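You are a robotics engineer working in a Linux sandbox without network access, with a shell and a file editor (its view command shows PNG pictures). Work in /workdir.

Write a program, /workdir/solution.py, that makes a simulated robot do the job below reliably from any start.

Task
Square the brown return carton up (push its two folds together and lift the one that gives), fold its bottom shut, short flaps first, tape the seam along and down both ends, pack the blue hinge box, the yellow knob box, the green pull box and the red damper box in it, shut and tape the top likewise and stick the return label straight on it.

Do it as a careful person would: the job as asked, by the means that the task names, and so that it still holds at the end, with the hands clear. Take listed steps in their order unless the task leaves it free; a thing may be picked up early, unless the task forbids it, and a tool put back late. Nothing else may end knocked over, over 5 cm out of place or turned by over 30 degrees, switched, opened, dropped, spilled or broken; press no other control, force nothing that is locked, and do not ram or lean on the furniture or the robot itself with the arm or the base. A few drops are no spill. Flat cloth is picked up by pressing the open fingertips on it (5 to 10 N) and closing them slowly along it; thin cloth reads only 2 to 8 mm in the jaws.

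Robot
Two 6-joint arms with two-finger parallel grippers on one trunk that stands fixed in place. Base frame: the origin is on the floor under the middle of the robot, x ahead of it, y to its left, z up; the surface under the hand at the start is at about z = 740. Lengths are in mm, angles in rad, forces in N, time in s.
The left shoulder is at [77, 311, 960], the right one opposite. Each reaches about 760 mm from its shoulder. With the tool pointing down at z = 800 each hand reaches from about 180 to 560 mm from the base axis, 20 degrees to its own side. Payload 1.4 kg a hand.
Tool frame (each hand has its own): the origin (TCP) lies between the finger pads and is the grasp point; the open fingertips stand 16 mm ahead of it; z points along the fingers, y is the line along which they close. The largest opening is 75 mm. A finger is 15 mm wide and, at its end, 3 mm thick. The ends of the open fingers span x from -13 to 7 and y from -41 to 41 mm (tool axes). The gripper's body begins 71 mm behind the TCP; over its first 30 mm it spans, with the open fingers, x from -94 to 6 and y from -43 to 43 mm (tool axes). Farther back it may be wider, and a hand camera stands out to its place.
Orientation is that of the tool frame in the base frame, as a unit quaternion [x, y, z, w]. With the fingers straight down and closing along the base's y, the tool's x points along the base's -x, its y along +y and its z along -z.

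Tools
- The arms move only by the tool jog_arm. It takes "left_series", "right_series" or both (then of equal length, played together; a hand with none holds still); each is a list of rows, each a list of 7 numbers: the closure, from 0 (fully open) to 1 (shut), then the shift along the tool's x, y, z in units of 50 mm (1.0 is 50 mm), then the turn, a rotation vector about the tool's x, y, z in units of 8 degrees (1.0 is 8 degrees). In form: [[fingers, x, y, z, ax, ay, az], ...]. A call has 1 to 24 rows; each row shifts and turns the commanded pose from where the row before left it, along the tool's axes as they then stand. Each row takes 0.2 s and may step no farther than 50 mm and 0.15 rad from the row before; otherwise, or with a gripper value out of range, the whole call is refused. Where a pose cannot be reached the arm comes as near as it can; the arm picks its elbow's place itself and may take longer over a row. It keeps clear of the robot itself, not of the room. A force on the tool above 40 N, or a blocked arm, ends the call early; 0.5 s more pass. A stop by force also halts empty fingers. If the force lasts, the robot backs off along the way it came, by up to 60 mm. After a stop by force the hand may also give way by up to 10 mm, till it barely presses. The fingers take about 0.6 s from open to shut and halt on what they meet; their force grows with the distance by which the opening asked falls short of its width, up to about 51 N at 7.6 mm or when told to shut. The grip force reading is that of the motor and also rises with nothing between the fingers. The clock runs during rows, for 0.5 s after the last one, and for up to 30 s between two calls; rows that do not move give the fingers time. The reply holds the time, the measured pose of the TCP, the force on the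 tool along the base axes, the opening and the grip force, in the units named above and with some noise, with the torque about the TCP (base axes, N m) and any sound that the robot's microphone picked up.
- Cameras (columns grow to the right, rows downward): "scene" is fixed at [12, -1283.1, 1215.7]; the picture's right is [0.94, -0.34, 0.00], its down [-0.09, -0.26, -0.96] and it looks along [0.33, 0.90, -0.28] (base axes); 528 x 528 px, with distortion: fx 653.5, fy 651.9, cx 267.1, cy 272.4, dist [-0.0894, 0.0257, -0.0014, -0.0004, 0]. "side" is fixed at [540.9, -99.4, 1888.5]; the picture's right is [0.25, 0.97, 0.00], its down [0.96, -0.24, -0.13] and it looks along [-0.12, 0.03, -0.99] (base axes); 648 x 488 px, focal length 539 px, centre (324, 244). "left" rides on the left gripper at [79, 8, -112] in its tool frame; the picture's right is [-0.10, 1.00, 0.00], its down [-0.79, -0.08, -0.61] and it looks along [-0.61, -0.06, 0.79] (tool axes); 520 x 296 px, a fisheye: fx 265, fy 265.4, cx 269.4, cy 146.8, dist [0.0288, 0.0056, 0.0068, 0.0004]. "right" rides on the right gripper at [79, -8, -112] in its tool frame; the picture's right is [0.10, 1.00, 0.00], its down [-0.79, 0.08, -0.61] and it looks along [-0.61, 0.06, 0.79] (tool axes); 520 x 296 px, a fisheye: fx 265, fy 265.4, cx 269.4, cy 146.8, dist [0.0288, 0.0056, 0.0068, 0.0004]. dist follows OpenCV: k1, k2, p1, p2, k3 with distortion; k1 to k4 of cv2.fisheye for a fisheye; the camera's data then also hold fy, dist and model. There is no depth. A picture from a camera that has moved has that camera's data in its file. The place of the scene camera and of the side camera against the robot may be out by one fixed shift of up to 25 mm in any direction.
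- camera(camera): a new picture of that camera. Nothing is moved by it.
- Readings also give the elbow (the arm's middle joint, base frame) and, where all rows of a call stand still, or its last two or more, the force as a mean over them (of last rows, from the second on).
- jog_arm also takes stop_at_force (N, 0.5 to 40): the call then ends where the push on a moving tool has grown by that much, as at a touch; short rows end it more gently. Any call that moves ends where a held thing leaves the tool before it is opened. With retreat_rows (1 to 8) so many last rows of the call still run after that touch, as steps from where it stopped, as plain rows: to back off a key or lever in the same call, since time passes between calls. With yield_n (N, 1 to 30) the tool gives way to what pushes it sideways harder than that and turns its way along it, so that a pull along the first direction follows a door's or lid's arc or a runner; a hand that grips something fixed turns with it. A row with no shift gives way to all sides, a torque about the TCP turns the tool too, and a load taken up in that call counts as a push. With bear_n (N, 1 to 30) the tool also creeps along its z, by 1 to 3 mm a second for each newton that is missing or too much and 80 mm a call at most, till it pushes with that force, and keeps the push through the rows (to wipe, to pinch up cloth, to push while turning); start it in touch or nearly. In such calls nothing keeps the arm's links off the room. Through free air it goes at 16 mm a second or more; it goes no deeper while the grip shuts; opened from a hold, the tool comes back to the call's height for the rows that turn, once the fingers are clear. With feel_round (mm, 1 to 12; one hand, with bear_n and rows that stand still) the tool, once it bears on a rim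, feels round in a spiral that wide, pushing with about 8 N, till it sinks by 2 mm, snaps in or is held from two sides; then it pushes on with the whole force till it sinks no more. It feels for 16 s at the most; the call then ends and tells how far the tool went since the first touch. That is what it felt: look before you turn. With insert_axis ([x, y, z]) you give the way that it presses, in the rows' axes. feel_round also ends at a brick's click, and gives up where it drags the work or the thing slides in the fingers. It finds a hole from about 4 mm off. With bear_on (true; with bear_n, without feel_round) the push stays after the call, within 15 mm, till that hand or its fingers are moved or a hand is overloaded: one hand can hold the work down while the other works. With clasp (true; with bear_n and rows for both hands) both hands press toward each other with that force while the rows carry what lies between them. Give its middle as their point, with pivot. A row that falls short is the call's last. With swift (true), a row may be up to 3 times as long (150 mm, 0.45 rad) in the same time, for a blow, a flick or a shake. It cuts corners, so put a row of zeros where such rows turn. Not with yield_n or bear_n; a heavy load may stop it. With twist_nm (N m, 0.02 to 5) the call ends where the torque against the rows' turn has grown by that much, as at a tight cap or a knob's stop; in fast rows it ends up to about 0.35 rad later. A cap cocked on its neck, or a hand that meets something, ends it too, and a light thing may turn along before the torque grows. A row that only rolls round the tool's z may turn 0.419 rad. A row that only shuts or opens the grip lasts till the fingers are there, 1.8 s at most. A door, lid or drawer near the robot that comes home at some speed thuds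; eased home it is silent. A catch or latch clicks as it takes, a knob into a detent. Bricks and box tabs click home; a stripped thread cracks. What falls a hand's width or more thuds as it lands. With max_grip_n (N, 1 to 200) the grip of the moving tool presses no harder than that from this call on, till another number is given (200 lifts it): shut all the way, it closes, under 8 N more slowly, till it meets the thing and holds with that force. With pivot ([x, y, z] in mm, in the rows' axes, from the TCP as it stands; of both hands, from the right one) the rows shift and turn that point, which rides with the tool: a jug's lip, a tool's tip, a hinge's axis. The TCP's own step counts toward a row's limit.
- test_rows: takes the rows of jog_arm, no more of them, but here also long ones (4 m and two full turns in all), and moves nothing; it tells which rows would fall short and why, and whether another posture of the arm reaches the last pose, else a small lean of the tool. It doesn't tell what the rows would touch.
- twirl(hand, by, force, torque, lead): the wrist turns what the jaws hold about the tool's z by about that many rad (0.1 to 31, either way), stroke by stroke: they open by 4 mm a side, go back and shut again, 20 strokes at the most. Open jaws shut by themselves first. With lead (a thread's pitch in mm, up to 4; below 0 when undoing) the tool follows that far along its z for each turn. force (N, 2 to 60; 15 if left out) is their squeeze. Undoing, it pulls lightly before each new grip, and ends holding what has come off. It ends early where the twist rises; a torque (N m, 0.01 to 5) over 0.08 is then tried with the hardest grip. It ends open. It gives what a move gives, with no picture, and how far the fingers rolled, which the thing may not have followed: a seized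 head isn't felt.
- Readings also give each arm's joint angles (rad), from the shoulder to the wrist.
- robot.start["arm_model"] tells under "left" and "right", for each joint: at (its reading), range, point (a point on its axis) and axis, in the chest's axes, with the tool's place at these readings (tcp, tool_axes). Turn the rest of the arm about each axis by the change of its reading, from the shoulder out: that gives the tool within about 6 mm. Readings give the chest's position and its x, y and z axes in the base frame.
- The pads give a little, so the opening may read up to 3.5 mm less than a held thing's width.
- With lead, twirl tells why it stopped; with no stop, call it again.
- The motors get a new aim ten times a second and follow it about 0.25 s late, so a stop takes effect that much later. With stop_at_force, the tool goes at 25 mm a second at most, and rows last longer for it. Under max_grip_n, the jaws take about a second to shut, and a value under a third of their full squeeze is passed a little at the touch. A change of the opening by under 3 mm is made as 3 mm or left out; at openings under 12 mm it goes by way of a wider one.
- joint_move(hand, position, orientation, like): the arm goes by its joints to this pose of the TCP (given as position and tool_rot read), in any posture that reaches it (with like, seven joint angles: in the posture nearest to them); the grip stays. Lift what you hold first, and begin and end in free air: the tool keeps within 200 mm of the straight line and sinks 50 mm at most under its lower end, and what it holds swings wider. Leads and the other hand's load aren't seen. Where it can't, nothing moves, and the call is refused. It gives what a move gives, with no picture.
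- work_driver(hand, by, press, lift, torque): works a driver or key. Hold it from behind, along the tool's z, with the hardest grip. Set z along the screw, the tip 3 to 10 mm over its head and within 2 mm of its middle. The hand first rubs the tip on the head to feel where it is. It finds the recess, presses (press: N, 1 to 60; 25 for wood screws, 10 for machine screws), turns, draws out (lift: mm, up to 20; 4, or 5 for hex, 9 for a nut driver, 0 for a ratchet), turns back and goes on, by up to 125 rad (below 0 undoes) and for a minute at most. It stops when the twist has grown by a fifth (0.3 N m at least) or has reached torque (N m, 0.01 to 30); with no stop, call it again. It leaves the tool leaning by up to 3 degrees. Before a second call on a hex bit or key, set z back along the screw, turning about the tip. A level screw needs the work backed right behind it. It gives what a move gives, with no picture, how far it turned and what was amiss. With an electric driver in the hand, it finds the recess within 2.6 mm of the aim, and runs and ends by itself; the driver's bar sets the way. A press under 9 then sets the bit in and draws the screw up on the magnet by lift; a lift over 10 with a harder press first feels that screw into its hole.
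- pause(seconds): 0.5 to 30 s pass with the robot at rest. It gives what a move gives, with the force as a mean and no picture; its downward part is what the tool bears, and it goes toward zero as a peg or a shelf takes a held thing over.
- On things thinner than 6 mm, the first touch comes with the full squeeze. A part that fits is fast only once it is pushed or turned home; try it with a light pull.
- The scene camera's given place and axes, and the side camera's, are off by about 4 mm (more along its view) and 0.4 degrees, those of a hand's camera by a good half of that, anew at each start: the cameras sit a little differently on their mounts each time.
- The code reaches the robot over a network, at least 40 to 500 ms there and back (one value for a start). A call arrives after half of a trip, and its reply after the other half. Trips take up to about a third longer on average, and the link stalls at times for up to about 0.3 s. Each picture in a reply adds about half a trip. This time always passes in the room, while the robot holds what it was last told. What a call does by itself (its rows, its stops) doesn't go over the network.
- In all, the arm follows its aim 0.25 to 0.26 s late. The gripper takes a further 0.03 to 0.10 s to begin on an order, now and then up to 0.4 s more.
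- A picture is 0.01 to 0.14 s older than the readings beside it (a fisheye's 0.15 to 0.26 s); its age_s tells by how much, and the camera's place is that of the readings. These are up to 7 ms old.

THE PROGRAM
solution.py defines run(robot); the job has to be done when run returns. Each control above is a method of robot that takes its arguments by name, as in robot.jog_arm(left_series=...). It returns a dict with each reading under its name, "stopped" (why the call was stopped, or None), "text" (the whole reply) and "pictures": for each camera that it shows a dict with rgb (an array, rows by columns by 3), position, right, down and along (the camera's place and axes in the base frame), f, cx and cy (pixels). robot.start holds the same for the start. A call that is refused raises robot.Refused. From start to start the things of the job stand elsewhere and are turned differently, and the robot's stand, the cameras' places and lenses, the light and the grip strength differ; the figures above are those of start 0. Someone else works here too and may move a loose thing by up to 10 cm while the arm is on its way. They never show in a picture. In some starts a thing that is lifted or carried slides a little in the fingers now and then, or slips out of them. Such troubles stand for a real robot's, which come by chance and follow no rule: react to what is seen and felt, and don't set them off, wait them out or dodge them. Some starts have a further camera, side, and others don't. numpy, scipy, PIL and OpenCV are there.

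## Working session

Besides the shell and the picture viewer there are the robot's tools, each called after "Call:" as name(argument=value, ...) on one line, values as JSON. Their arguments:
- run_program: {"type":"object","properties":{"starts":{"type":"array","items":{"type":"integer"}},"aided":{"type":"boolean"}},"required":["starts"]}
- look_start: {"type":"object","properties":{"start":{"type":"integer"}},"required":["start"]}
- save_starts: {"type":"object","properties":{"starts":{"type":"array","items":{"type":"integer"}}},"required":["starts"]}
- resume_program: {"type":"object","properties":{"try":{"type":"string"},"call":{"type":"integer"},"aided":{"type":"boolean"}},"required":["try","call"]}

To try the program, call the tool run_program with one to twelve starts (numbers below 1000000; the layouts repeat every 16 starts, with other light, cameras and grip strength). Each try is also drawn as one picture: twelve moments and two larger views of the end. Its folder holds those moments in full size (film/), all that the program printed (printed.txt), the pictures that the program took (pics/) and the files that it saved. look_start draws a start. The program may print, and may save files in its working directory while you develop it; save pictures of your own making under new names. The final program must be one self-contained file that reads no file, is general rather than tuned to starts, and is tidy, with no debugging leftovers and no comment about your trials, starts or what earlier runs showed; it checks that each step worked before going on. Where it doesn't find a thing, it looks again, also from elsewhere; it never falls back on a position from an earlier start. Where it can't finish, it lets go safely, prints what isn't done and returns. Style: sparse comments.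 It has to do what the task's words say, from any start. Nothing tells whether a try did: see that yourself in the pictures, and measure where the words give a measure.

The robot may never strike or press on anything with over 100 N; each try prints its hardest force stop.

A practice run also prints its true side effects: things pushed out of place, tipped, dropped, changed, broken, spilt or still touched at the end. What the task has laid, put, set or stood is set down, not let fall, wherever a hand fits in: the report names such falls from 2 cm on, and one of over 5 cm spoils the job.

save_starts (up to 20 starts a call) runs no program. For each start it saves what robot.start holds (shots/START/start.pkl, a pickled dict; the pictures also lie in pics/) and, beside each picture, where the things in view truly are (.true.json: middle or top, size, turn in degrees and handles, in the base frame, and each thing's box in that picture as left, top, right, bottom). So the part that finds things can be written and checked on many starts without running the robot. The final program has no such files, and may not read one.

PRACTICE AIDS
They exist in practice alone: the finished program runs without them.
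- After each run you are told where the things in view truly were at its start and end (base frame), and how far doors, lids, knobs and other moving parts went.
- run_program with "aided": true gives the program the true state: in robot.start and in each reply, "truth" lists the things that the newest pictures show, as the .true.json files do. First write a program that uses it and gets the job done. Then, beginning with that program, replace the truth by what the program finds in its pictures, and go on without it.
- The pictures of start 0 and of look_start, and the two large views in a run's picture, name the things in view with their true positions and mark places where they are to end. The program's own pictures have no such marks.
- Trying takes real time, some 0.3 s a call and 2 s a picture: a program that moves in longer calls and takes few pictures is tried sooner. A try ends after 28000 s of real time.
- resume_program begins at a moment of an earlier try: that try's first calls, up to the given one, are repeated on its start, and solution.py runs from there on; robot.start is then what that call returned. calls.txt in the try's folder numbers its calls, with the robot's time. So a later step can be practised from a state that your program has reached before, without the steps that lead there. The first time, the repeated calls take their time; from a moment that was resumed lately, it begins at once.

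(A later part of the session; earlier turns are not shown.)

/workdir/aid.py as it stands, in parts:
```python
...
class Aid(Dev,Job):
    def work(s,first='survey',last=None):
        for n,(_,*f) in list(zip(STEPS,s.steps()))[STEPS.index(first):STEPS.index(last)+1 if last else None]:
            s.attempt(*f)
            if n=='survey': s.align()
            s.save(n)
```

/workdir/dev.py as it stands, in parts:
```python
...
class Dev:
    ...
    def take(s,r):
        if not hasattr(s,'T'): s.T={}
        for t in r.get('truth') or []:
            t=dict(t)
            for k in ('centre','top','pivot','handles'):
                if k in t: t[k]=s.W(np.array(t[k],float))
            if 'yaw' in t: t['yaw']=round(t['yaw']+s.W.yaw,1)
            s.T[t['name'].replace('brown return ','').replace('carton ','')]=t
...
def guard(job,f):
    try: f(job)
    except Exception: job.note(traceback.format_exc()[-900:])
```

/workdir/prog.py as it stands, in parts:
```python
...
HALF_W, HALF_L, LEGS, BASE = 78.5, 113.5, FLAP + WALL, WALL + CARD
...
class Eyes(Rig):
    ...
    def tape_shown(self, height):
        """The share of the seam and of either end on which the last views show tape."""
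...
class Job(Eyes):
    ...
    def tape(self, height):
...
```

View /workdir/v/a.png

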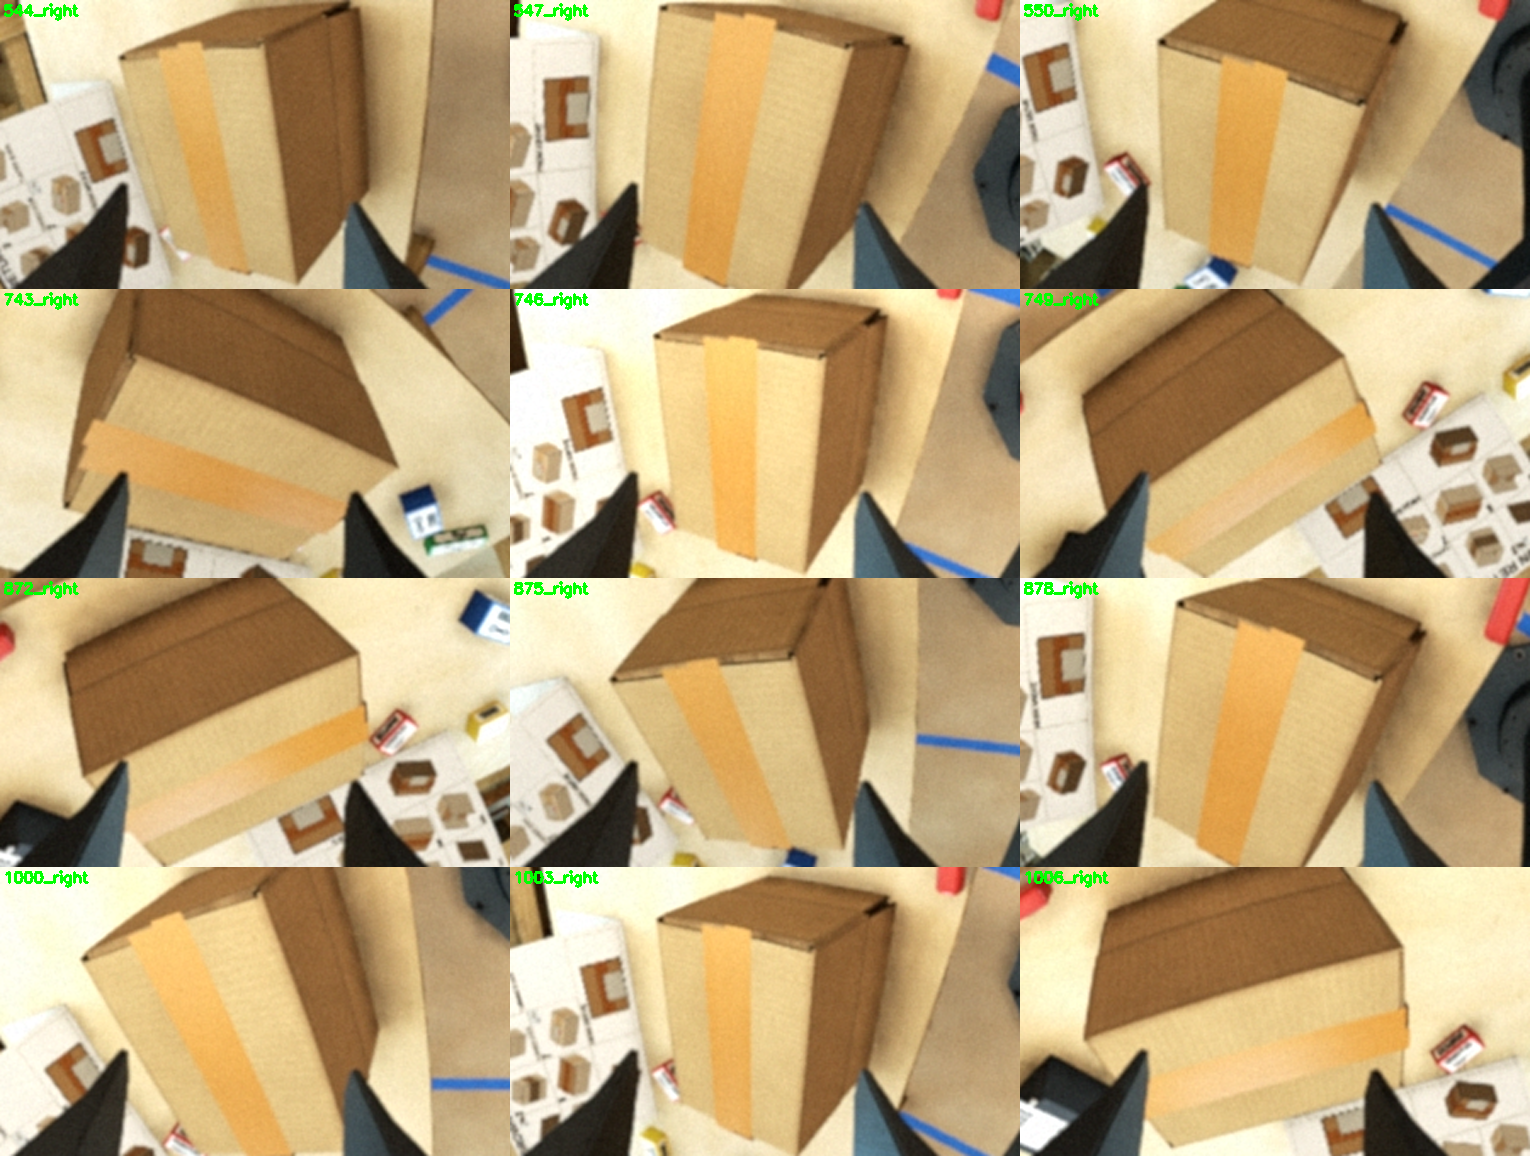

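```bash
cd /workdir && cat aid.py; cat mk.py; sed -n 1,400p src/h_job.py
```

```text
from dev import *
STEPS='survey parked square stood short long taped cleared tipped open blue yellow green red short2 long2 taped2 freed gun label rest'.split()
class Aid(Dev,Job):
    def work(s,first='survey',last=None):
        for n,(_,*f) in list(zip(STEPS,s.steps()))[STEPS.index(first):STEPS.index(last)+1 if last else None]:
            s.attempt(*f)
            if n=='survey': s.align()
            s.save(n)
import glob,sys
src=''.join(open(f).read() for f in sorted(glob.glob('/workdir/src/[a-y]_*.py')))
open('/workdir/prog.py','w').write(src+'\nI=lambda v: np.round(v).astype(int)\n')
# ---------------------------------------------------------------- the job

LOW_TIP, PIN_TIP = vec(0, -39, 16), vec(0, -3, 15)
# Where each box goes in the carton, and by what angle the hand leans in to clear the wall there.
SLOTS = {'blue': (33, 12, 9, 10), 'yellow': (34, 12, 47, 10), 'green': (-31, 12, 7, -6), 'red': (-31, 12, 37, -6)}
LEG, END, CARRY = 58, HALF_L + ROLLER_RADIUS, 50
ALOFT = Aim(vec(330, 560, 1150), down(35, 50))
TAPE_SPOTS = [place(433, y, TABLE, yaw) for y, yaw in ((-85, 5), (-75, 6), (-65, 7), (-55, 7.5))]
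PACK_SPOT = place(412, 30, TABLE, 7)


class Job(Eyes):
    stance = gun_home = None
    packed, labelled, pin_height, jams = frozenset(), False, 5, 0

    def press(self, arm, aim, force):
        """Comes down on aim and tells the height at which it bears."""
        self.go(arm, aim, aim.push(-force * Z), step=4)
        return arm.pose(aim.at)[2]

    # laying the flat carton ready

    def flat_room(self, poses, *skip, beside=0):
        """The room round the flat carton at each x, y and yaw of its middle, with some more beside its left fold."""
        face = vec(*product(np.linspace(-186 - beside, 186, 13), np.linspace(-127, 127, 8), [6]))
        points = np.array([place(x, y, TABLE, yaw)(face) for x, y, yaw in poses])
        return np.min([distance(points, block).min(1) for block in self.blocks('carton', *skip)]
                      + [self.inside_table(points.mean(1)) - 80], 0)

    def flat_merit(self, pose, *skip):
        """Above 0 where the carton can be squared; larger is better."""
        x, y, yaw = pose
        middle = place(x, y, TABLE, yaw)
        flat = Place(middle(-75, 0, 0), middle.R)
        merit = min(520 - x, y + 60, 150 - y, 2 * (15 - abs(yaw + 90)), self.flat_room(vec(pose), *skip, beside=50)[0] + 6,
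                    self.inside_table(flat(0, -127, 0)) - 20)
        if merit < -15:
            return merit - 100
        return min(merit, self.ease(self.right, [self.lifter(flat, 0, 0).by(30 * flat.R[:, 0])], 0, ['carton', 'table', *skip]) + 5,
                   self.ease(self.left, [self.pin(flat, -142, 0), self.pin(flat, -119, 0, 25)], 1, ['carton', 'table', *skip]))

    def drag(self, start, end, gape):
        """Slides the flat carton with a fingertip of each hand pressed on it."""
        spots = [place(x, y, TABLE + 9, yaw) for x, y, yaw in ramp(start, start, end, step=(8, 8, 3))]

        def touches(arm, x, y, swing, some=slice(None)):
            lean = np.interp(max(norm((spot(x, y, 0) - arm.base)[:2]) for spot in (spots[0], spots[-1])), (420, 660), (0, 45))
            return [Aim(spot(x, y, 0), down(heading(spot(x, y, 0) - arm.base) + swing * arm.sign, lean), vec(4, 0, 16))
                    for spot in spots[some]]

        def rate(option):
            paths = {arm: touches(arm, sign * option[0], sign * option[1], option[2], slice(None, None, max(len(spots) // 3, 1)))
                     for arm, sign in zip(self.arms, (1, -1))}
            uncrossed = min(a.point[1] - b.point[1] for a, b in zip(*paths.values()))
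            return min(uncrossed, *[self.ease(arm, [a], 1, ['carton', 'table'], [b]) for arm in self.arms
                                    for a, b in zip(paths[arm], paths[self.other(arm)])])

        spreads = [x for x in (-150, 150, -110, 110, -60, 60) if abs(x) <= max(60, 15 + 150 * cos(gape))]
        x, y, swing = choose(product(spreads, (0, 80, -80, 100), (0, -30)), rate, 25, 5, 'to slide the carton')
        paths = {arm: touches(arm, sign * x, sign * y, swing) for arm, sign in zip(self.arms, (1, -1))}
        self.rest(self.right)
        for arm, path in paths.items():
            self.travel(arm, path[0].by((40 + 150 * sin(gape)) * Z), 1)
        self.move({arm: [path[0].by(4 * Z), path[0].push(-5 * Z)] for arm, path in paths.items()}, step=12)
        self.move({arm: [b.push(2.5 * unit(b.point - a.point) - 5 * Z) for a, b in zip(path, path[1:])] for arm, path in paths.items()})
        self.note('drag', I(start), I(end), x, y, swing); self.st('dragged', *self.arms)
        self.move({arm: [path[-1].push(-5 * Z), path[-1], path[-1].by((50 + gape) * Z)] for arm, path in paths.items()}, step=15)
        self.carton = place(*end[:2], TABLE, end[2] + 90)
        self.enter('carton', place(*self.carton(0, 75, 0), end[2]))

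    def find_flat(self):
        """The unsquared carton's place, and by what angle it gapes if it has been lifted before."""
        if not self.stance:
            return self.find('carton', *self.arms), 0
        self.find_carton(SPRUNG)
        return place(*self.carton(0, -75 * sin(self.shear), 0), self.carton.yaw - 90), 90 + self.shear

    def lay_ready(self):
        """Slides the flat carton to where both hands can work on it."""
        for tries in range(8):
            flat, gape = self.find_flat()
            now = vec(*flat(75, 0, 0)[:2], wrap(flat.yaw + 90) - 90)
            if gape > 45 or self.flat_merit(now) > -2 * tries:
                return flat, gape
            goals = sorted(product(range(425, 510, 10), range(-40, 145, 10), range(-99, -80, 3)),
                           key=lambda goal: norm(goal - now) + 4 * abs(goal[2] + 90))
            goal = choose(goals, self.flat_merit, 15, -np.inf, 'to square the carton')
            if self.flat_merit(goal) < 5:
                goal = choose(sorted(goals, key=lambda goal: goal[1]), lambda goal: self.flat_merit(goal, *BOXES), 12, 0,
                              'to square the carton')
                self.make_room(place(*goal[:2], TABLE, goal[2]).block((-250, -145, 0), (200, 145, 1)))
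            nodes = np.vstack([now, goal, (now + goal) / 2 + self.random.uniform(-1, 1, (150, 3)) * (90, 120, abs(now - goal)[2] / 2 + 5)])
            for skip in ((), BOXES):
                need = min(8, *self.flat_room(nodes[:2], *skip)) - 3
                path = shortest(nodes, vec(.1, .1, .35), lambda poses: self.flat_room(poses, *skip) > need)
                if path is not None:
                    break
            else:
                raise Trouble('there is no way to slide the carton')
            self.drag(now, now + (path[1] - now) * min(1, 45 / (abs(path[1] - now)[2] + 1)), gape)
        raise Trouble('the flat carton does not slide into place')

    # squaring

    @staticmethod
    def pin(flat, y, z, lean=0):
        return Aim(flat(0, y, z), flat.R @ turn(Y, -lean) @ down(0, 0, 35), PIN_TIP)

    @staticmethod
    def lifter(flat, angle, off=3, force=2):
        wall = Place(flat(110, -105, 0), flat.R @ turn(Y, -angle))
        return Aim(wall(np.interp(angle, (0, 50), (140, 128)), 0, -off), flat.R @ down(90, 0, 42), LOW_TIP,
                   force * wall.R[:, 2] - max(cos(angle), 0) * flat.R[:, 0])

    def pin_flat(self, flat, gape):
        """Sets the left fingertips on the ledge of the lower bottom flap."""
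        left = self.left
        self.travel(left, self.pin(flat, -142, 40), 1)
        if not gape:
            self.check_stayed('carton', *self.arms)
        self.go(left, self.pin(flat, -142, 10), step=15)
        floor = self.press(left, self.pin(flat, -142, 0), 2) - TABLE
        pressed = self.press(left, self.pin(flat, -142, 0), 8)
        y, z = (-113, floor + 10) if gape > 14 else (-119, floor + self.pin_height)
        self.go(left, self.pin(flat, -142, 0), self.pin(flat, -142, z + 4), self.pin(flat, -136, z), step=3)
        self.settle(left)
        self.go(left, self.pin(flat, y, z), step=3)
        self.note('pin free', left.pose(PIN_TIP)[2] - TABLE - floor)
        ledge = self.press(left, self.pin(flat, y, floor + 3), 8) - pressed
        self.note('ledge', ledge)
        if abs(ledge - 3) > 1.8:
            self.pin_height += 1.2 * np.sign(3 - ledge)
            self.go(left, self.pin(flat, y, z), self.pin(flat, -142, 70), step=12)
            raise Miss('the ledge was missed')

    def get_under(self, flat, gape):
        """Pins the carton and slides a right finger under its right fold; tells where the carton then lies."""
        right = self.right
        under = (self.lifter(flat, gape, 15) if gape > 14 else self.lifter(flat, 0, 0)).push(NONE).by(4 * flat.R[:, 1])
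        outside = under.by((45 if gape > 14 else 26) * flat.R[:, 0])
        self.travel(right, outside.by(60 * Z), 0)
        self.pin_flat(flat, gape)
        self.go(right, outside.by(12 * Z), step=20)
        if gape > 14:
            self.go(right, outside, under, step=8)
            return flat
        floor = self.press(right, outside, 2) - TABLE
        for level in floor + vec(1.5, 0, -1.5):
            self.go(right, outside.by((floor + 4) * Z), outside.by(level * Z), step=3)
            self.settle(right)
            self.go(right, under.by(level * Z), step=4)
            self.note('floor', floor, right.pose(LOW_TIP)[2] - TABLE - floor); self.st('under', right)
            if right.pose(LOW_TIP)[2] < TABLE + floor + 2.6:  # any higher, it is between the layers
                break
        return Place(flat(0, 4, floor), flat.R)

    def lift_wall(self, flat, angles, force):
        """Goes a stretch at a time, and stops if the pinning fingertips have dropped off their flap."""
        left, right = self.arms
        pinned = left.pose(PIN_TIP)[2]
        for i in range(0, len(angles), 4):
            self.go(right, *[self.lifter(flat, a, force=force) for a in angles[i:i + 4]], step=8)
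            self.note('pin', angles[i], round(left.pose(PIN_TIP)[2] - pinned, 1))
            if left.pose(PIN_TIP)[2] < pinned - 1.8:
                self.go(right, right.aim.push(NONE).by(45 * flat.R[:, 0]), step=12)
                raise Trouble('the fingertips slipped off the flap')

    def square(self):
        left, right = self.arms
        flat, gape = self.lay_ready()
        flat = self.get_under(flat, gape)
        self.stance = SPRUNG
        self.carton_lies(place(*flat.p, flat.yaw + 90), LEGS)
        self.lift_wall(flat, np.arange(max(gape - 5, 4), 105, 5), 2)
        held = left.aim.about(PIN_TIP + 6 * X)
        leaning = held._replace(R=turn(flat.R[:, 1], -25) @ held.R)
        self.go(left, leaning, swing=4)
        self.lift_wall(flat, range(110, 136, 5), 3)
        self.tell()
        self.wait(20)
        self.go(right, *[self.lifter(flat, a, 8, 0) for a in range(135, 80, -10)], self.lifter(flat, 80, 8, 0).back(60), step=15)
        loose = leaning.push(NONE)
        clear = loose.by(flat.R @ vec(0, -25, 20))
        away = choose(map(clear.back, (60, 45, 30, 15)), lambda aim: min(self.ease(left, [aim], 0, ['table']), self.freedom(left, aim) + 8),
                      8, -np.inf, 'to draw back')
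        self.go(left, loose, loose.by(5 * Z), clear, away, step=12)
        self.find_carton(Stance(LEGS, True))

    # turning the carton over

    def pinch_flap(self, length, spot):
        """Pinches the lying carton's upper flap; gives the arm and its way to tip the carton onto spot."""
        lying = self.carton
        first, last = lying((length + FLAP) / 2, 0, 0), spot(-HALF_W, 0, 0)

        def lifting(pitch, arm, slant, y):
            part, aside, lift, bend = (np.interp(pitch, (0, 20, 35, 45, 70, 80, 90), column) for column in (
                (0, .18, .4, .55, 1, 1, 1), (0, 0, 0, .1, 1, 1, 1), (0, 0, 20, 35, 35, 12, 0), (15, 8, 5, 5, 5, 0, 0)))
            R = turn(Z, lying.yaw + aside * wrap(spot.yaw - lying.yaw)) @ turn(Y, pitch)
            edge = first + lying.R @ ((last - first) @ lying.R * (part, aside, 0)) + lift * Z
            hinge = Place(edge + R @ vec(-length, y * arm.sign, 155), R @ turn(Y, bend))
            return Aim(hinge(28 - FLAP, 0, 0), hinge.R @ turn(Z, -slant * arm.sign) @ frame(X, arm.sign * Y))

        def way(grip):
            outside = lifting(0, *grip).back(20 + 50 / cos(grip[1])).by(-17 * Z)
            return [outside] + [lifting(pitch, *grip) for pitch in range(0, 91, 5)]

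        grip = choose(product(self.arms[::-1], (35, 45, 25, 55), (20, 40)), lambda grip: self.ease(grip[0], way(grip), 1, ['carton']),
                      15, -8, 'to stand the carton up')
        arm, aims = grip[0], way(grip)
        self.rest(self.other(arm))
        self.travel(arm, aims[0], .2)
        self.go(arm, aims[1].by(-12 * Z), aims[1], step=10)
        self.grip(arm, 1)
        self.st('pinched', arm)
        return arm, aims

    def stand_up(self, length, spot):
        arm, aims = self.pinch_flap(length, spot)
        stances = Stance(length), Stance(length, True)
        try:
            if arm.opening < 1.5:
                raise Miss('the flap was missed')
            arm.laden = True
            self.go(arm, *aims[2:], step=14, swing=5)
            arm.laden = False
            self.grip(arm, .5)
            self.go(arm, arm.tipped(aims[-1].back(72).by(8 * Z), 22), step=14)
            self.carton_stands(spot, length, FLAP)
        except Miss:
            self.note('MISS carton')
            arm.laden = False
            self.grip(arm, .2)
            self.go(arm, arm.aim.back(70), step=14)
            self.carton_lies(place(*(arm.pose(TIP)[:2] + (length / 2, 0)), TABLE, self.carton.yaw), length)
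            self.room['carton'].append(self.carton.block((-120, -130, 0), (120, 130, length + FLAP)))
        self.find_carton(*stances)

    def stand_bottom_up(self):
        """A carton that leans is first squared once more, or its flaps would jam."""
        if self.shear < -6.5:
            with suppress(Trouble):
                self.attempt(partial(self.handle, self.left, 'carton', self.square))
        self.stand_up(LEGS, self.tape_spot)

    def clamp(self, middle, spot, gap, force, load=NONE):
        """Aims for a fingertip of each hand on the carton's two short walls."""
        return {arm: Aim(middle + spot.R[:, 1] * arm.sign * (HALF_L + gap), down(np.clip(spot.yaw, -10, 10), 12, -50 * arm.sign),
                         vec(6, -3 * arm.sign, 15), load - spot.R[:, 1] * arm.sign * force) for arm in self.arms}

    def carry(self, clamps, step):
        self.move({arm: [clamp[arm] for clamp in clamps] for arm in self.arms}, step=step)

    def close_in(self, middle, spot, force):
        for arm, aim in self.clamp(middle, spot, 35, 0).items():
            self.travel(arm, aim, 1)
        self.carry([self.clamp(middle, spot, 4, 0), self.clamp(middle, spot, 0, force)], 8)

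    def tip_over(self):
        """Clamps the carton between two fingertips and lets it swing over its far edge, away from the robot."""
        self.find_carton(Stance(LEGS, *SHUT))
        spot = self.carton
        edge = choose(range(385, 300, -10), lambda x: distance(
            spot([(x - spot.p[0] + BASE + FLAP, y, 0) for y in (-HALF_L, HALF_L)]), self.room['card'][0]).min(),
            15, -np.inf, 'to tip the carton') - spot.p[0]

        def middle(x, tilt):
            return spot(x * X + turn(Y, tilt) @ vec(-HALF_W - 48, 0, 145))

        self.close_in(middle(HALF_W, 0), spot, 7)
        self.st('clamp', *self.arms)
        self.carry([self.clamp(middle(HALF_W, tilt), spot, 0, 7) for tilt in (2, 4, 7, 10, 14, 18, 22)]
                   + [self.clamp(middle(edge, 22), spot, 0, 7)], 14)
        self.carry([self.clamp(middle(edge, tilt), spot, 0, 7, -.8 * Z) for tilt in range(24, 91, 3)], 12)
        self.carry([self.clamp(middle(edge, 90), spot, gap, 0) for gap in (0, 35)], 12)
        self.carton_lies(Place(spot(edge + (BASE + FLAP) / 2, 0, 0), spot.R), BASE)
        self.find_carton(Stance(BASE, True), Stance(LEGS, *SHUT))

    def shift(self, goal, height, tries):
        """Slides the standing carton between two fingertips."""
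        start = self.carton
        z, squeeze, drag = (100, 5, .3) if height == LEGS else (82, 9 + 2 * tries, 1.3)
        self.close_in(start(0, 0, z), start, squeeze)
        spots = [place(x, y, TABLE, yaw) for x, y, yaw in ramp(*[(*s.p[:2], s.yaw) for s in (start, goal)], step=(10, 10, 1.5))]
        self.carry([self.clamp(spot(0, 0, z), spot, 0, squeeze, drag * unit(goal.p - start.p)) for spot in spots], 12)
        self.follow({arm: [aim] * 4 for arm, aim in self.clamp(goal(0, 0, z), goal, 0, squeeze).items()}, free=True, most=3)
        self.st('shifted', *self.arms)
        self.carry([self.clamp(goal(0, 0, z), goal, gap, 0) for gap in (0, 35)], 12)
        self.carton_stands(goal, height, 2 * self.room['carton'][0][1][2] - height)

    def stand_at(self, goal, height, slack=1, suits=lambda spot: True):
        """Sees to it that the carton stands close to goal."""
        for tries in range(4):
            off = np.r_[goal.local(self.carton.p)[:2], self.carton.yaw - goal.yaw]
            self.note('off', off)
            if (np.abs(off) < slack * vec(12, 15, 2.5)).all() and suits(self.carton):
                break
            self.shift(goal, height, tries)
            self.find_carton(Stance(height, False, [self.shorts.mean()], [self.longs.mean()]))
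        if norm(goal.p - self.carton.p) > 40:
            raise Trouble('the carton does not slide into place')

    # flaps

    def fold_short(self, height):
        """Bends the short flaps far enough in for them to stay level; the left one may meet the contents."""
        self.stand_at(self.tape_spot, height, 1.5)
        rim, most = self.rim(height), {self.left: 152 if height == LEGS else 100, self.right: 152}

        def pusher(arm, angle, off=0, force=0):
            hinge = flap(rim, LEFT if arm is self.left else RIGHT, angle)
            lean, early = np.interp(angle, (0, 100, 150), (50, 35, 26)), np.interp(angle, (25, 95), (1, 0))
            R = rim.R @ turn(Y, -30 * early) @ down(-90 * arm.sign, lean) @ turn(Z, -90 * early * arm.sign)
            return Aim(hinge(CARD + off + 2 * cos(angle), 0, 60), R, TIP, -force * hinge.R[:, 0])

        for arm in self.arms:
            self.travel(arm, pusher(arm, 0, 45), 1)
        self.move({arm: [pusher(arm, 0, 8)] for arm in self.arms}, step=15)
        self.move({arm: [pusher(arm, min(a, most[arm]), 0, np.interp(a, (0, 20, 130, 150), (0, 3, 3, 5)))
                         for a in range(0, 153, 8)] for arm in self.arms}, step=12)
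        self.st('short', *self.arms); self.tell()
        self.wait(25)
        self.move({arm: [pusher(arm, min(a, most[arm]), off) for a, off in ((140, 2), (110, 8), (95, 12), (95, 50))]
                   for arm in self.arms}, step=14)
        self.move({arm: [arm.tipped(arm.aim.by(50 * arm.sign * rim.R[:, 1] + 55 * Z), 10)] for arm in self.arms})
        self.tell()
        self.find_carton(Stance(height, shorts=(90, 60, 0)))

    def long_pusher(self, arm, height, angle, y, off=0, force=0):
        hinge = flap(self.rim(height), FAR if arm is self.left else NEAR, angle)
        R = self.carton.R @ turn(Y, -5 if arm is self.left else 0) @ down(-90 * arm.sign, 45)
        return Aim(hinge(CARD + off + 4 * cos(angle), y, 58), R, TIP, -force * hinge.R[:, 0])

    def crease_long(self, height):
        """Folds the near flap and bends the far one in; each hand in turn keeps the carton in place."""
        left, right = self.arms
        rim = self.rim(height)

        def pinch(angle, moment=0):
            hinge = flap(rim, FAR, angle)
            return Aim(hinge(CARD / 2, 78, 48), hinge.R @ down(-90, 55), torque=-moment * rim.R[:, 1])

        # One finger holds the left short flap down, which a packed carton has no room to overbend.
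        astride = Aim(rim(HALF_W - 12, 66, -1 - 7 * (height == BASE) - 4 * self.jams), rim.R @ down(-90, 50), vec(6, 0, 16))
        self.travel(left, left.tipped(astride.by(rim.R @ vec(7, 20, 100)), 12), .5)
        self.travel(right, self.long_pusher(right, height, 0, -45, 45), 1)
        self.go(left, astride.by(rim.R @ vec(7, 12, 40)), astride.by(7 * rim.R[:, 0]).push(-1.5 * Z), step=12)
        left.closure = 1 - 26 / OPENING
        self.move({left: [astride.push(-1.5 * Z)], right: [self.long_pusher(right, height, 0, -45, 2)]}, step=10)
        self.follow({left: [astride] * 4})
        self.st('astride', *self.arms); self.tell()
        angles = range(0, 91, 5)
        force = {a: np.interp(a, (0, 10, 30, 60), (0, 7, 7, 5)) for a in angles}
        self.follow({left: [astride.push(-force[a] * cos(a) * rim.R[:, 0]) for a in angles],
                     right: [self.long_pusher(right, height, a, np.interp(a, (50, 90), (-45, -10)), 0, force[a]) for a in angles]},
                    gain=.5)
        self.st('near', *self.arms); self.tell()
        if self.miss(right)[2] < -7:
            self.jams = min(self.jams + 1, 2)
            self.move({left: [astride], right: [self.long_pusher(right, height, 30, -45, 25)]}, step=12)
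            raise Trouble('the near flap jams')
        self.jams = 0
        self.move({left: [astride], right: [self.long_pusher(right, height, 90, -10, 0, 14)]})
        self.go(left, pinch(0), step=12)
        self.grip(left, 1)
        self.go(left, *[pinch(a, min(.45, a * .04)) for a in range(0, 71, 10)], step=8, swing=4)
        self.tell()
        self.go(left, pinch(55, .25), pinch(36), step=8, swing=4)
        self.grip(left, .7)
        self.st('rolled', left); self.tell()
        self.go(left, pinch(36).back(25).by(rim.R @ vec(0, 10, 45)), step=15)
        left.closure = 1
        self.go(left, left.tipped(self.long_pusher(left, height, 30, 65, 25).by(25 * Z), 18), self.long_pusher(left, height, 30, 45, 15))

    def fold_long(self, height):
        """Presses the long flaps down for long enough that they stay well bent."""
        left, right = self.arms
        self.stand_at(self.tape_spot, height, 1.5)
        if self.longs.min() < 20:
            self.crease_long(height)
        else:
            self.travel(right, self.long_pusher(right, height, 30, -10, 25), 1)
            self.travel(left, self.long_pusher(left, height, 30, 45, 25), 1)
            self.go(right, *[self.long_pusher(right, height, a, -10, 0, max(a - 48, 0) / 3) for a in range(30, 91, 10)], step=8)
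        self.go(left, *[self.long_pusher(left, height, a, 45, 0, np.clip((a - 40) / 4, 0, 9)) for a in range(30, 91, 10)], step=8)
        self.st('far', *self.arms); self.tell()
        self.wait(10)
        self.move({arm: [self.long_pusher(arm, height, a, y, off) for a, off in ((90, 0), (75, 0), (60, 3), (40, 25))]
                   for arm, y in ((left, 45), (right, -10))}, step=12)
        self.move({arm: [arm.tipped(arm.aim.back(50), 12)] for arm in self.arms})
        self.carton_stands(self.carton, height, 55)
        self.tell()
        self.find_carton(Stance(height, False, (90,), (52, 33, 0)))
```

```bash
cd /workdir && cat sol_aid.py; cat dev.py | head -150; grep -n "class GunGrip" -A48 src/e_things.py src/*.py | head -80
```

```text
import sys; sys.path.insert(0,'/workdir')
from aid import *
def main(b): b.take(b.robot.start); b.work()
def run(robot): guard(Aid(robot),main)
"""Development harness: logging, checkpoints, truth."""
import sys,pickle,os,glob,time,traceback
sys.path.insert(0,'/workdir')
import prog
from prog import *
np.set_printoptions(precision=1,suppress=True,linewidth=200)
I=lambda v: np.round(v).astype(int)
CAL={12:[-1.1,.14,.6,.95,-1.82,.4, .1,-.1,1.1,1.2,1.3,-4.8]}
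STD=[h+'_'+k for h in ('left','right') for k in ('position','tool_rot','wrist_force','torque','opening','gripper_force','joint angles','elbow')]+['stopped','clock','chest position','chest axes','text','pictures','truth','sound']
NAME={'carton':'carton','gun':'red tape gun','feeder':'label feeder','label':'return label','blue':'blue hinge box','yellow':'yellow knob box','green':'green pull box','red':'red damper box'}
def shell_truth(T,h,lying):
    m=(T['carton']['centre']+T['back wall']['centre'])/2; yaw=wrap(T['carton']['yaw']+90,180); c=place(*m[:2],0,yaw)
    if lying: c=Place(c(-(76-(h-101))/2,0,0),c.R)
    end='bottom' if h==LEGS else 'top'; A=[]
    for side in (FAR,LEFT,NEAR,RIGHT):
        dirn=c.R@turn(Z,side)@X
        if lying: A.append(0); continue
        k=max((k for k in T if k.endswith(end+' flap')),key=lambda k:(T[k]['centre']-m)@dirn); A.append(T[k]['now'])
    o=c.local(T['back wall']['centre'])-c.local(T['carton']['centre']); o=o*np.sign(o[2 if lying else 0])
    return np.r_[c.p[:2],yaw,deg(np.arcsin(np.clip(o[1]/153.5,-1,1))),A]
class Dev:
    n=0; W=place(0,0,0);  quiet=False; clock=0; keep=False
    def say(s,*a):
        with open('log.txt','a') as f: print(*a,file=f)
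    def note(s,*a): s.say(f'[{s.n} {s.clock:.0f}s]',*a)
    def call(s,control,**args):
        r=super().call(control,**args); s.n+=1; s.clock=r.get('clock',s.clock); s.take(r)
        if control=='camera' and s.keep:
            c=dict(r['pictures'][args['camera']]); c.update(cam=args['camera'],n=s.n,truth=r.get('truth'))
            pickle.dump(c,open(f'shot_{s.n:04d}_{c["cam"]}.pkl','wb'))
        extra=[f'{k[:70]}: {str(v)[:110]}' for k,v in r.items() if k not in STD and not any(w in k for w in ('allow a turn','taken','mean force','stops so far','stopped in')) and control!='camera']
        if extra or r.get('stopped'): s.note(r.get('stopped') or '',*extra)
        if r.get('stopped') and 'held thing' not in r['stopped'] or 'thud' in str(r.get('heard')):
            for a in s.arms: a.name in str(r.get("stopped")) and s.note("  at",a.name[0],I(deg(a.q)),'p',I(a.pose.p),'told',I(a.told.p),'sent',I(a.sent.p),'F',I(a.force),'o',round(a.opening))
            if s.T: s.tell()
        return r
    def take(s,r):
        if not hasattr(s,'T'): s.T={}
        for t in r.get('truth') or []:
            t=dict(t)
            for k in ('centre','top','pivot','handles'):
                if k in t: t[k]=s.W(np.array(t[k],float))
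            if 'yaw' in t: t['yaw']=round(t['yaw']+s.W.yaw,1)
            s.T[t['name'].replace('brown return ','').replace('carton ','')]=t
    def st(s,tag,*arms):
        for a in arms: s.note(tag,a.name[0],I(a.pose(a.aim.at)),'miss',I(s.miss(a)),I(deg(rotvec(a.aim.R@a.pose.R.T))),'F',I(a.force),'o',round(a.opening))
    def tell(s,*names,cam='scene',tag=''):
        if not s.T: return
        if cam: s.keep=True; s.call('camera',camera=cam); s.keep=False
        c=s.T['carton']; o=f"{tag} carton {I(c['centre'])} yaw {c['yaw']:.0f} tilt {c['tilt']} |"
        for n,t in sorted(s.T.items()):
            if 'now' in t and n!='back wall' and abs(t['now'])>.9: o+=' '+''.join(w[0] for w in n.split()[:2])+' %.0f'%t['now']
        for n in names:
            n=next((k for k in s.T if k.startswith(n+' ') and k.endswith('box')),n)
            if n in s.T: o+=f" | {n} {I(s.T[n]['centre'])} {s.T[n].get('yaw')} {s.T[n].get('tilt')}"
        s.note(o)
    def save(s,name):
        s.wait(.5); d={k:v for k,v in s.__dict__.items() if k not in ('robot','put_back')}
        pickle.dump(d,open(f'ck_{name}.pkl','wb')); s.note('CHECKPOINT',name)
    def load(s,run,name):
        s.__dict__.update(pickle.load(open(glob.glob(f'/workdir/runs/{run}*/ck_{name}.pkl')[0],'rb')))
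        if 'flaps' in s.__dict__ and 'shorts' not in s.__dict__: s.longs,s.shorts=s.flaps[::2],s.flaps[1::2]
    def align(s):
        if not s.T: return
        ns=['carton',*BOXES]; A=np.array([s.places[n].p[:2] for n in ns]); B=np.array([s.T[NAME[n]]['centre'][:2] for n in ns])
        k=norm(A-B,axis=1)<30; A,B=A[k],B[k]
        a,b=A-A.mean(0),B-B.mean(0); th=deg(np.arctan2(np.sum(b[:,0]*a[:,1]-b[:,1]*a[:,0]),np.sum(a*b)))
        s.W=Place(np.r_[A.mean(0),0]-turn(Z,th)@np.r_[B.mean(0),0],turn(Z,th)); T=list(s.T.values()); s.take(dict(truth=T))
        s.note('survey',I(s.W.p),round(th,1),*[f'{n} {s.err(n,s.places[n])} q{q*100:.0f}' for n,q in zip(LOOKS,s.qualities)])
    def err(s,n,spot):
        t=s.T.get(NAME[n])
        return I(np.r_[(spot.p-t['centre'])[:2],wrap(spot.yaw-t['yaw'],180 if n in BOXES else 360)]) if t else ''
    def report(s,name,views,spot,q):
        if spot is None: return s.note('no views')
        s.note('found',name,I(np.r_[spot.p[:2],spot.yaw]),'err',s.err(name.split()[0],spot),f'q{q*100:.0f}',*(['up',I(spot.R[2]*100),'tilt',s.T.get(NAME['gun'],{}).get('tilt')] if name=='gun' else [])); s.dump(name,views)
    def report_shell(s,views,x,q,h,lying,shorts,longs):
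        s.note('shell',I(x),'err',I(x-shell_truth(s.T,h,lying)) if 'back wall' in s.T else '',f'q{q*100:.0f}')
        s.dump('lying' if lying else 'rim',views,height=h,short=shorts[0],long=longs[0],shorts=shorts,longs=longs,x=x,q=q)
    def report_slide(s,name,held,view,x,q):
        t=s.T.get(NAME[name]); hand=view.arm.pose
        s.note('slide',name,I(x),'true',I(held.local(hand.local(t['centre']))) if t else '',f'q{q*100:.0f}'); s.dump('slide_'+name,[view],held=held,hand=hand)
    def report_label(s,views,x,q):
        s.note('label',I(x),'err',s.err('label',place(x[0],x[1],0,x[2])),f'q{q*100:.0f}'); s.dump('label',views,x=x)
    def dump(s,name,views,**k):
        for v in views: v.__dict__.pop('tone',None)
        pickle.dump(dict(views=views,T=s.T,room=s.room,places=s.places,table=s.table,carton=getattr(s,'carton',None),**k),open(f'views_{s.n:04d}_{name.replace(" ","_")}.pkl','wb'))
def guard(job,f):
    try: f(job)
    except Exception: job.note(traceback.format_exc()[-900:])
src/e_things.py:90:class GunGrip:
src/e_things.py-91-    """A grip on the handle of the lying gun, with the camera toward its nose or its tail."""
src/e_things.py-92-
src/e_things.py-93-    def __init__(self, along, lean, to_nose):
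src/e_things.py-94-        self.tool = Place(vec(along, -17, -7), down(180 * to_nose, lean))
src/e_things.py-95-        self.roller = self.tool.local(ROLLER)
src/e_things.py-96-        self.load = GUN_WEIGHT, self.tool.local(vec(-6, -10, 0)), np.c_[self.tool.local(GUN_BALLS[:, :3]), GUN_BALLS[:, 3]]
src/e_things.py-97-
src/e_things.py-98-    def on(self, gun):
src/e_things.py-99-        return Aim(gun(self.tool.p), gun.R @ self.tool.R)
src/e_things.py-100-
src/e_things.py-101-    def rolling(self, top, y, z, steep, facing=0, force=0):
src/e_things.py-102-        """The roller at y, z over the seam; it presses down, or to the right as facing grows."""
src/e_things.py-103-        R = top.R @ turn(Z, -90) @ turn(Y, steep) @ turn(X, 90) @ self.tool.R
src/e_things.py-104-        return Aim(top(0, y, z), R, self.roller, top.R @ vec(0, -sin(facing), -cos(facing)) * force)
src/e_things.py-105-
src/e_things.py-106-
src/e_things.py-107-TAPING = GunGrip(-56, 4, True)
src/e_things.py-108-
src/e_things.py-109-
--
src/e_things.py:90:class GunGrip:
src/e_things.py-91-    """A grip on the handle of the lying gun, with the camera toward its nose or its tail."""
src/e_things.py-92-
src/e_things.py-93-    def __init__(self, along, lean, to_nose):
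src/e_things.py-94-        self.tool = Place(vec(along, -17, -7), down(180 * to_nose, lean))
src/e_things.py-95-        self.roller = self.tool.local(ROLLER)
src/e_things.py-96-        self.load = GUN_WEIGHT, self.tool.local(vec(-6, -10, 0)), np.c_[self.tool.local(GUN_BALLS[:, :3]), GUN_BALLS[:, 3]]
src/e_things.py-97-
src/e_things.py-98-    def on(self, gun):
src/e_things.py-99-        return Aim(gun(self.tool.p), gun.R @ self.tool.R)
src/e_things.py-100-
src/e_things.py-101-    def rolling(self, top, y, z, steep, facing=0, force=0):
src/e_things.py-102-        """The roller at y, z over the seam; it presses down, or to the right as facing grows."""
src/e_things.py-103-        R = top.R @ turn(Z, -90) @ turn(Y, steep) @ turn(X, 90) @ self.tool.R
src/e_things.py-104-        return Aim(top(0, y, z), R, self.roller, top.R @ vec(0, -sin(facing), -cos(facing)) * force)
src/e_things.py-105-
src/e_things.py-106-
src/e_things.py-107-TAPING = GunGrip(-56, 4, True)
src/e_things.py-108-
src/e_things.py-109-
```

```bash
cd /workdir && cat > solution.py <<'E'
import sys; sys.path.insert(0,'/workdir')
from aid import *
def main(b):
    b.take(b.robot.start); b.work(last='long'); b.tape(LEGS); b.tape_shown(LEGS)
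def run(robot): guard(Aid(robot),main)
E
```

```text
(no output)
```

Call:
run_program(starts=[161,162], aided=true)

```text
start 161: the program ran to its end; ended at 846 s after 484 calls; force stops 0; side effects: none; picture: runs/144_start161/film.png
truly, at the start (base frame, mm): brown return carton middle [509.0, 154.0, 742.0], turned -93.0 degrees; blue hinge box middle [502.0, 345.0, 759.0], turned 64.0 degrees; brown return carton inside top [464.0, 156.0, 818.0], turned -93.0 degrees; yellow knob box middle [750.0, 413.0, 759.0], turned 97.0 degrees; green pull box middle [523.0, 512.0, 755.0], turned -48.0 degrees; red damper box middle [682.0, 186.0, 754.0], turned 134.0 degrees; return label middle [572.0, -398.0, 815.0], turned -61.0 degrees; brown return carton back bottom flap middle [413.0, 9.0, 751.0], turned to 0.0 degrees (shut 90.0, open 0.0); brown return carton right bottom flap middle [416.0, -27.0, 744.0], turned to -0.0 degrees (shut 90.0, open 0.0); brown return carton front bottom flap middle [420.0, 158.0, 742.0], turned to 0.0 degrees (shut 90.0, open 0.0); brown return carton back wall middle [502.0, 5.0, 751.0], turned to 178.0 degrees (shut 90.0, open 0.0); brown return carton left bottom flap middle [425.0, 193.0, 748.0], turned to 0.0 degrees (shut 90.0, open 0.0); brown return carton left wall middle [510.0, 189.0, 748.0], turned to 2.0 degrees (shut 90.0, open 0.0); brown return carton back top flap middle [591.0, 1.0, 751.0], turned to 0.0 degrees (shut 90.0, open 0.0); red tape gun middle [567.0, -196.0, 769.0], turned 2.0 degrees; brown return carton front top flap middle [597.0, 150.0, 742.0], turned to 0.0 degrees (shut 90.0, open 0.0)
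truly, at the end (base frame, mm): brown return carton middle [365.0, -96.0, 866.0], turned -84.0 degrees; blue hinge box middle [502.0, 345.0, 759.0], turned 64.0 degrees; brown return carton inside top [441.0, -88.0, 911.0], turned -84.0 degrees; yellow knob box middle [750.0, 413.0, 759.0], turned 97.0 degrees; green pull box middle [523.0, 512.0, 755.0], turned -48.0 degrees; red damper box middle [682.0, 186.0, 754.0], turned 134.0 degrees; return label middle [572.0, -398.0, 815.0], turned -61.0 degrees; brown return carton front bottom flap middle [403.0, -92.0, 917.0], turned to 90.4 degrees (shut 90.0, open 0.0); brown return carton left bottom flap middle [435.0, -12.0, 910.0], turned to 95.1 degrees (shut 90.0, open 0.0); brown return carton back bottom flap middle [479.0, -80.0, 917.0], turned to 90.5 degrees (shut 90.0, open 0.0); brown return carton left wall middle [430.0, 25.0, 866.0], turned to 91.8 degrees (shut 90.0, open 0.0); brown return carton front top flap middle [364.0, -96.0, 778.0], turned to -1.0 degrees (shut 90.0, open 0.0); brown return carton back wall middle [517.0, -76.0, 866.0], turned to 88.2 degrees (shut 90.0, open 0.0); brown return carton left top flap middle [430.0, 25.0, 782.0], turned to -0.0 degrees (shut 90.0, open 0.0); brown return carton back top flap middle [516.0, -76.0, 778.0], turned to 1.5 degrees (shut 90.0, open 0.0)
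truly, parts that move: brown return carton back bottom flap turns from 90 (shut) to 0 (open) degrees: 0 at the start, -10.9 to 90.5 on the way, 90.5 at the end; brown return carton right bottom flap turns from 90 (shut) to 0 (open) degrees: -0 at the start, -0 to 154.5 on the way, 93.9 at the end; brown return carton front bottom flap turns from 90 (shut) to 0 (open) degrees: 0 at the start, -1 to 90.6 on the way, 90.4 at the end; brown return carton back wall turns from 90 (shut) to 0 (open) degrees: 178 at the start, 45.1 to 178 on the way, 88.2 at the end; brown return carton left bottom flap turns from 90 (shut) to 0 (open) degrees: 0 at the start, 0 to 154.1 on the way, 95.1 at the end; brown return carton left wall turns from 90 (shut) to 0 (open) degrees: 2 at the start, 2 to 134.9 on the way, 91.8 at the end; brown return carton back top flap turns from 90 (shut) to 0 (open) degrees: 0 at the start, -0.3 to 4.6 on the way, 1.5 at the end; brown return carton front top flap turns from 90 (shut) to 0 (open) degrees: 0 at the start, -1.1 to 9.2 on the way, -1 at the end

start 162: the program ran to its end; ended at 879 s after 508 calls; force stops 0; side effects: none; picture: runs/144_start162/film.png
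truly, at the start (base frame, mm): brown return carton middle [481.0, 154.0, 742.0], turned -81.0 degrees; blue hinge box middle [693.0, 468.0, 759.0], turned -124.0 degrees; brown return carton inside top [437.0, 148.0, 818.0], turned -81.0 degrees; yellow knob box middle [566.0, 566.0, 759.0], turned 174.0 degrees; green pull box middle [677.0, 343.0, 755.0], turned -7.0 degrees; red damper box middle [432.0, 487.0, 754.0], turned 161.0 degrees; return label middle [706.0, -369.0, 815.0], turned -103.0 degrees; brown return carton back bottom flap middle [416.0, -7.0, 751.0], turned to 0.0 degrees (shut 90.0, open 0.0); brown return carton right bottom flap middle [425.0, -41.0, 744.0], turned to -0.0 degrees (shut 90.0, open 0.0); brown return carton front bottom flap middle [393.0, 141.0, 742.0], turned to 0.0 degrees (shut 90.0, open 0.0); brown return carton left bottom flap middle [391.0, 176.0, 748.0], turned to 0.0 degrees (shut 90.0, open 0.0); brown return carton back wall middle [503.0, 6.0, 751.0], turned to 178.0 degrees (shut 90.0, open 0.0); brown return carton right wall middle [509.0, -29.0, 744.0], turned to 2.0 degrees (shut 90.0, open 0.0); brown return carton left wall middle [475.0, 189.0, 748.0], turned to 2.0 degrees (shut 90.0, open 0.0); brown return carton back top flap middle [591.0, 20.0, 751.0], turned to 0.0 degrees (shut 90.0, open 0.0); brown return carton right top flap middle [593.0, -16.0, 744.0], turned to -0.0 degrees (shut 90.0, open 0.0)
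truly, at the end (base frame, mm): brown return carton middle [368.0, -104.0, 866.0], turned -84.0 degrees; blue hinge box middle [693.0, 468.0, 759.0], turned -124.0 degrees; brown return carton inside top [445.0, -96.0, 911.0], turned -84.0 degrees; yellow knob box middle [566.0, 566.0, 759.0], turned 174.0 degrees; green pull box middle [677.0, 343.0, 755.0], turned -7.0 degrees; red damper box middle [432.0, 487.0, 754.0], turned 161.0 degrees; return label middle [706.0, -369.0, 815.0], turned -103.0 degrees; brown return carton front bottom flap middle [406.0, -100.0, 917.0], turned to 90.6 degrees (shut 90.0, open 0.0); brown return carton left bottom flap middle [438.0, -21.0, 911.0], turned to 93.7 degrees (shut 90.0, open 0.0); brown return carton right bottom flap middle [451.0, -168.0, 910.0], turned to 95.1 degrees (shut 90.0, open 0.0); brown return carton back bottom flap middle [483.0, -90.0, 917.0], turned to 90.5 degrees (shut 90.0, open 0.0); brown return carton left wall middle [434.0, 16.0, 866.0], turned to 90.9 degrees (shut 90.0, open 0.0); brown return carton right wall middle [456.0, -206.0, 866.0], turned to 90.9 degrees (shut 90.0, open 0.0); brown return carton front top flap middle [369.0, -104.0, 778.0], turned to 0.6 degrees (shut 90.0, open 0.0); brown return carton back wall middle [521.0, -86.0, 866.0], turned to 89.1 degrees (shut 90.0, open 0.0); brown return carton left top flap middle [434.0, 16.0, 782.0], turned to 0.0 degrees (shut 90.0, open 0.0)
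truly, parts that move: brown return carton back bottom flap turns from 90 (shut) to 0 (open) degrees: 0 at the start, -7.1 to 90.5 on the way, 90.5 at the end; brown return carton right bottom flap turns from 90 (shut) to 0 (open) degrees: -0 at the start, -0 to 153 on the way, 95.1 at the end; brown return carton front bottom flap turns from 90 (shut) to 0 (open) degrees: 0 at the start, -1.3 to 90.6 on the way, 90.6 at the end; brown return carton left bottom flap turns from 90 (shut) to 0 (open) degrees: 0 at the start, 0 to 154 on the way, 93.7 at the end; brown return carton back wall turns from 90 (shut) to 0 (open) degrees: 178 at the start, 47.4 to 178 on the way, 89.1 at the end; brown return carton right wall turns from 90 (shut) to 0 (open) degrees: 2 at the start, 2 to 132.6 on the way, 90.9 at the end; brown return carton left wall turns from 90 (shut) to 0 (open) degrees: 2 at the start, 2 to 132.6 on the way, 90.9 at the end; brown return carton back top flap turns from 90 (shut) to 0 (open) degrees: 0 at the start, -0.4 to 2.4 on the way, 1.8 at the end
```

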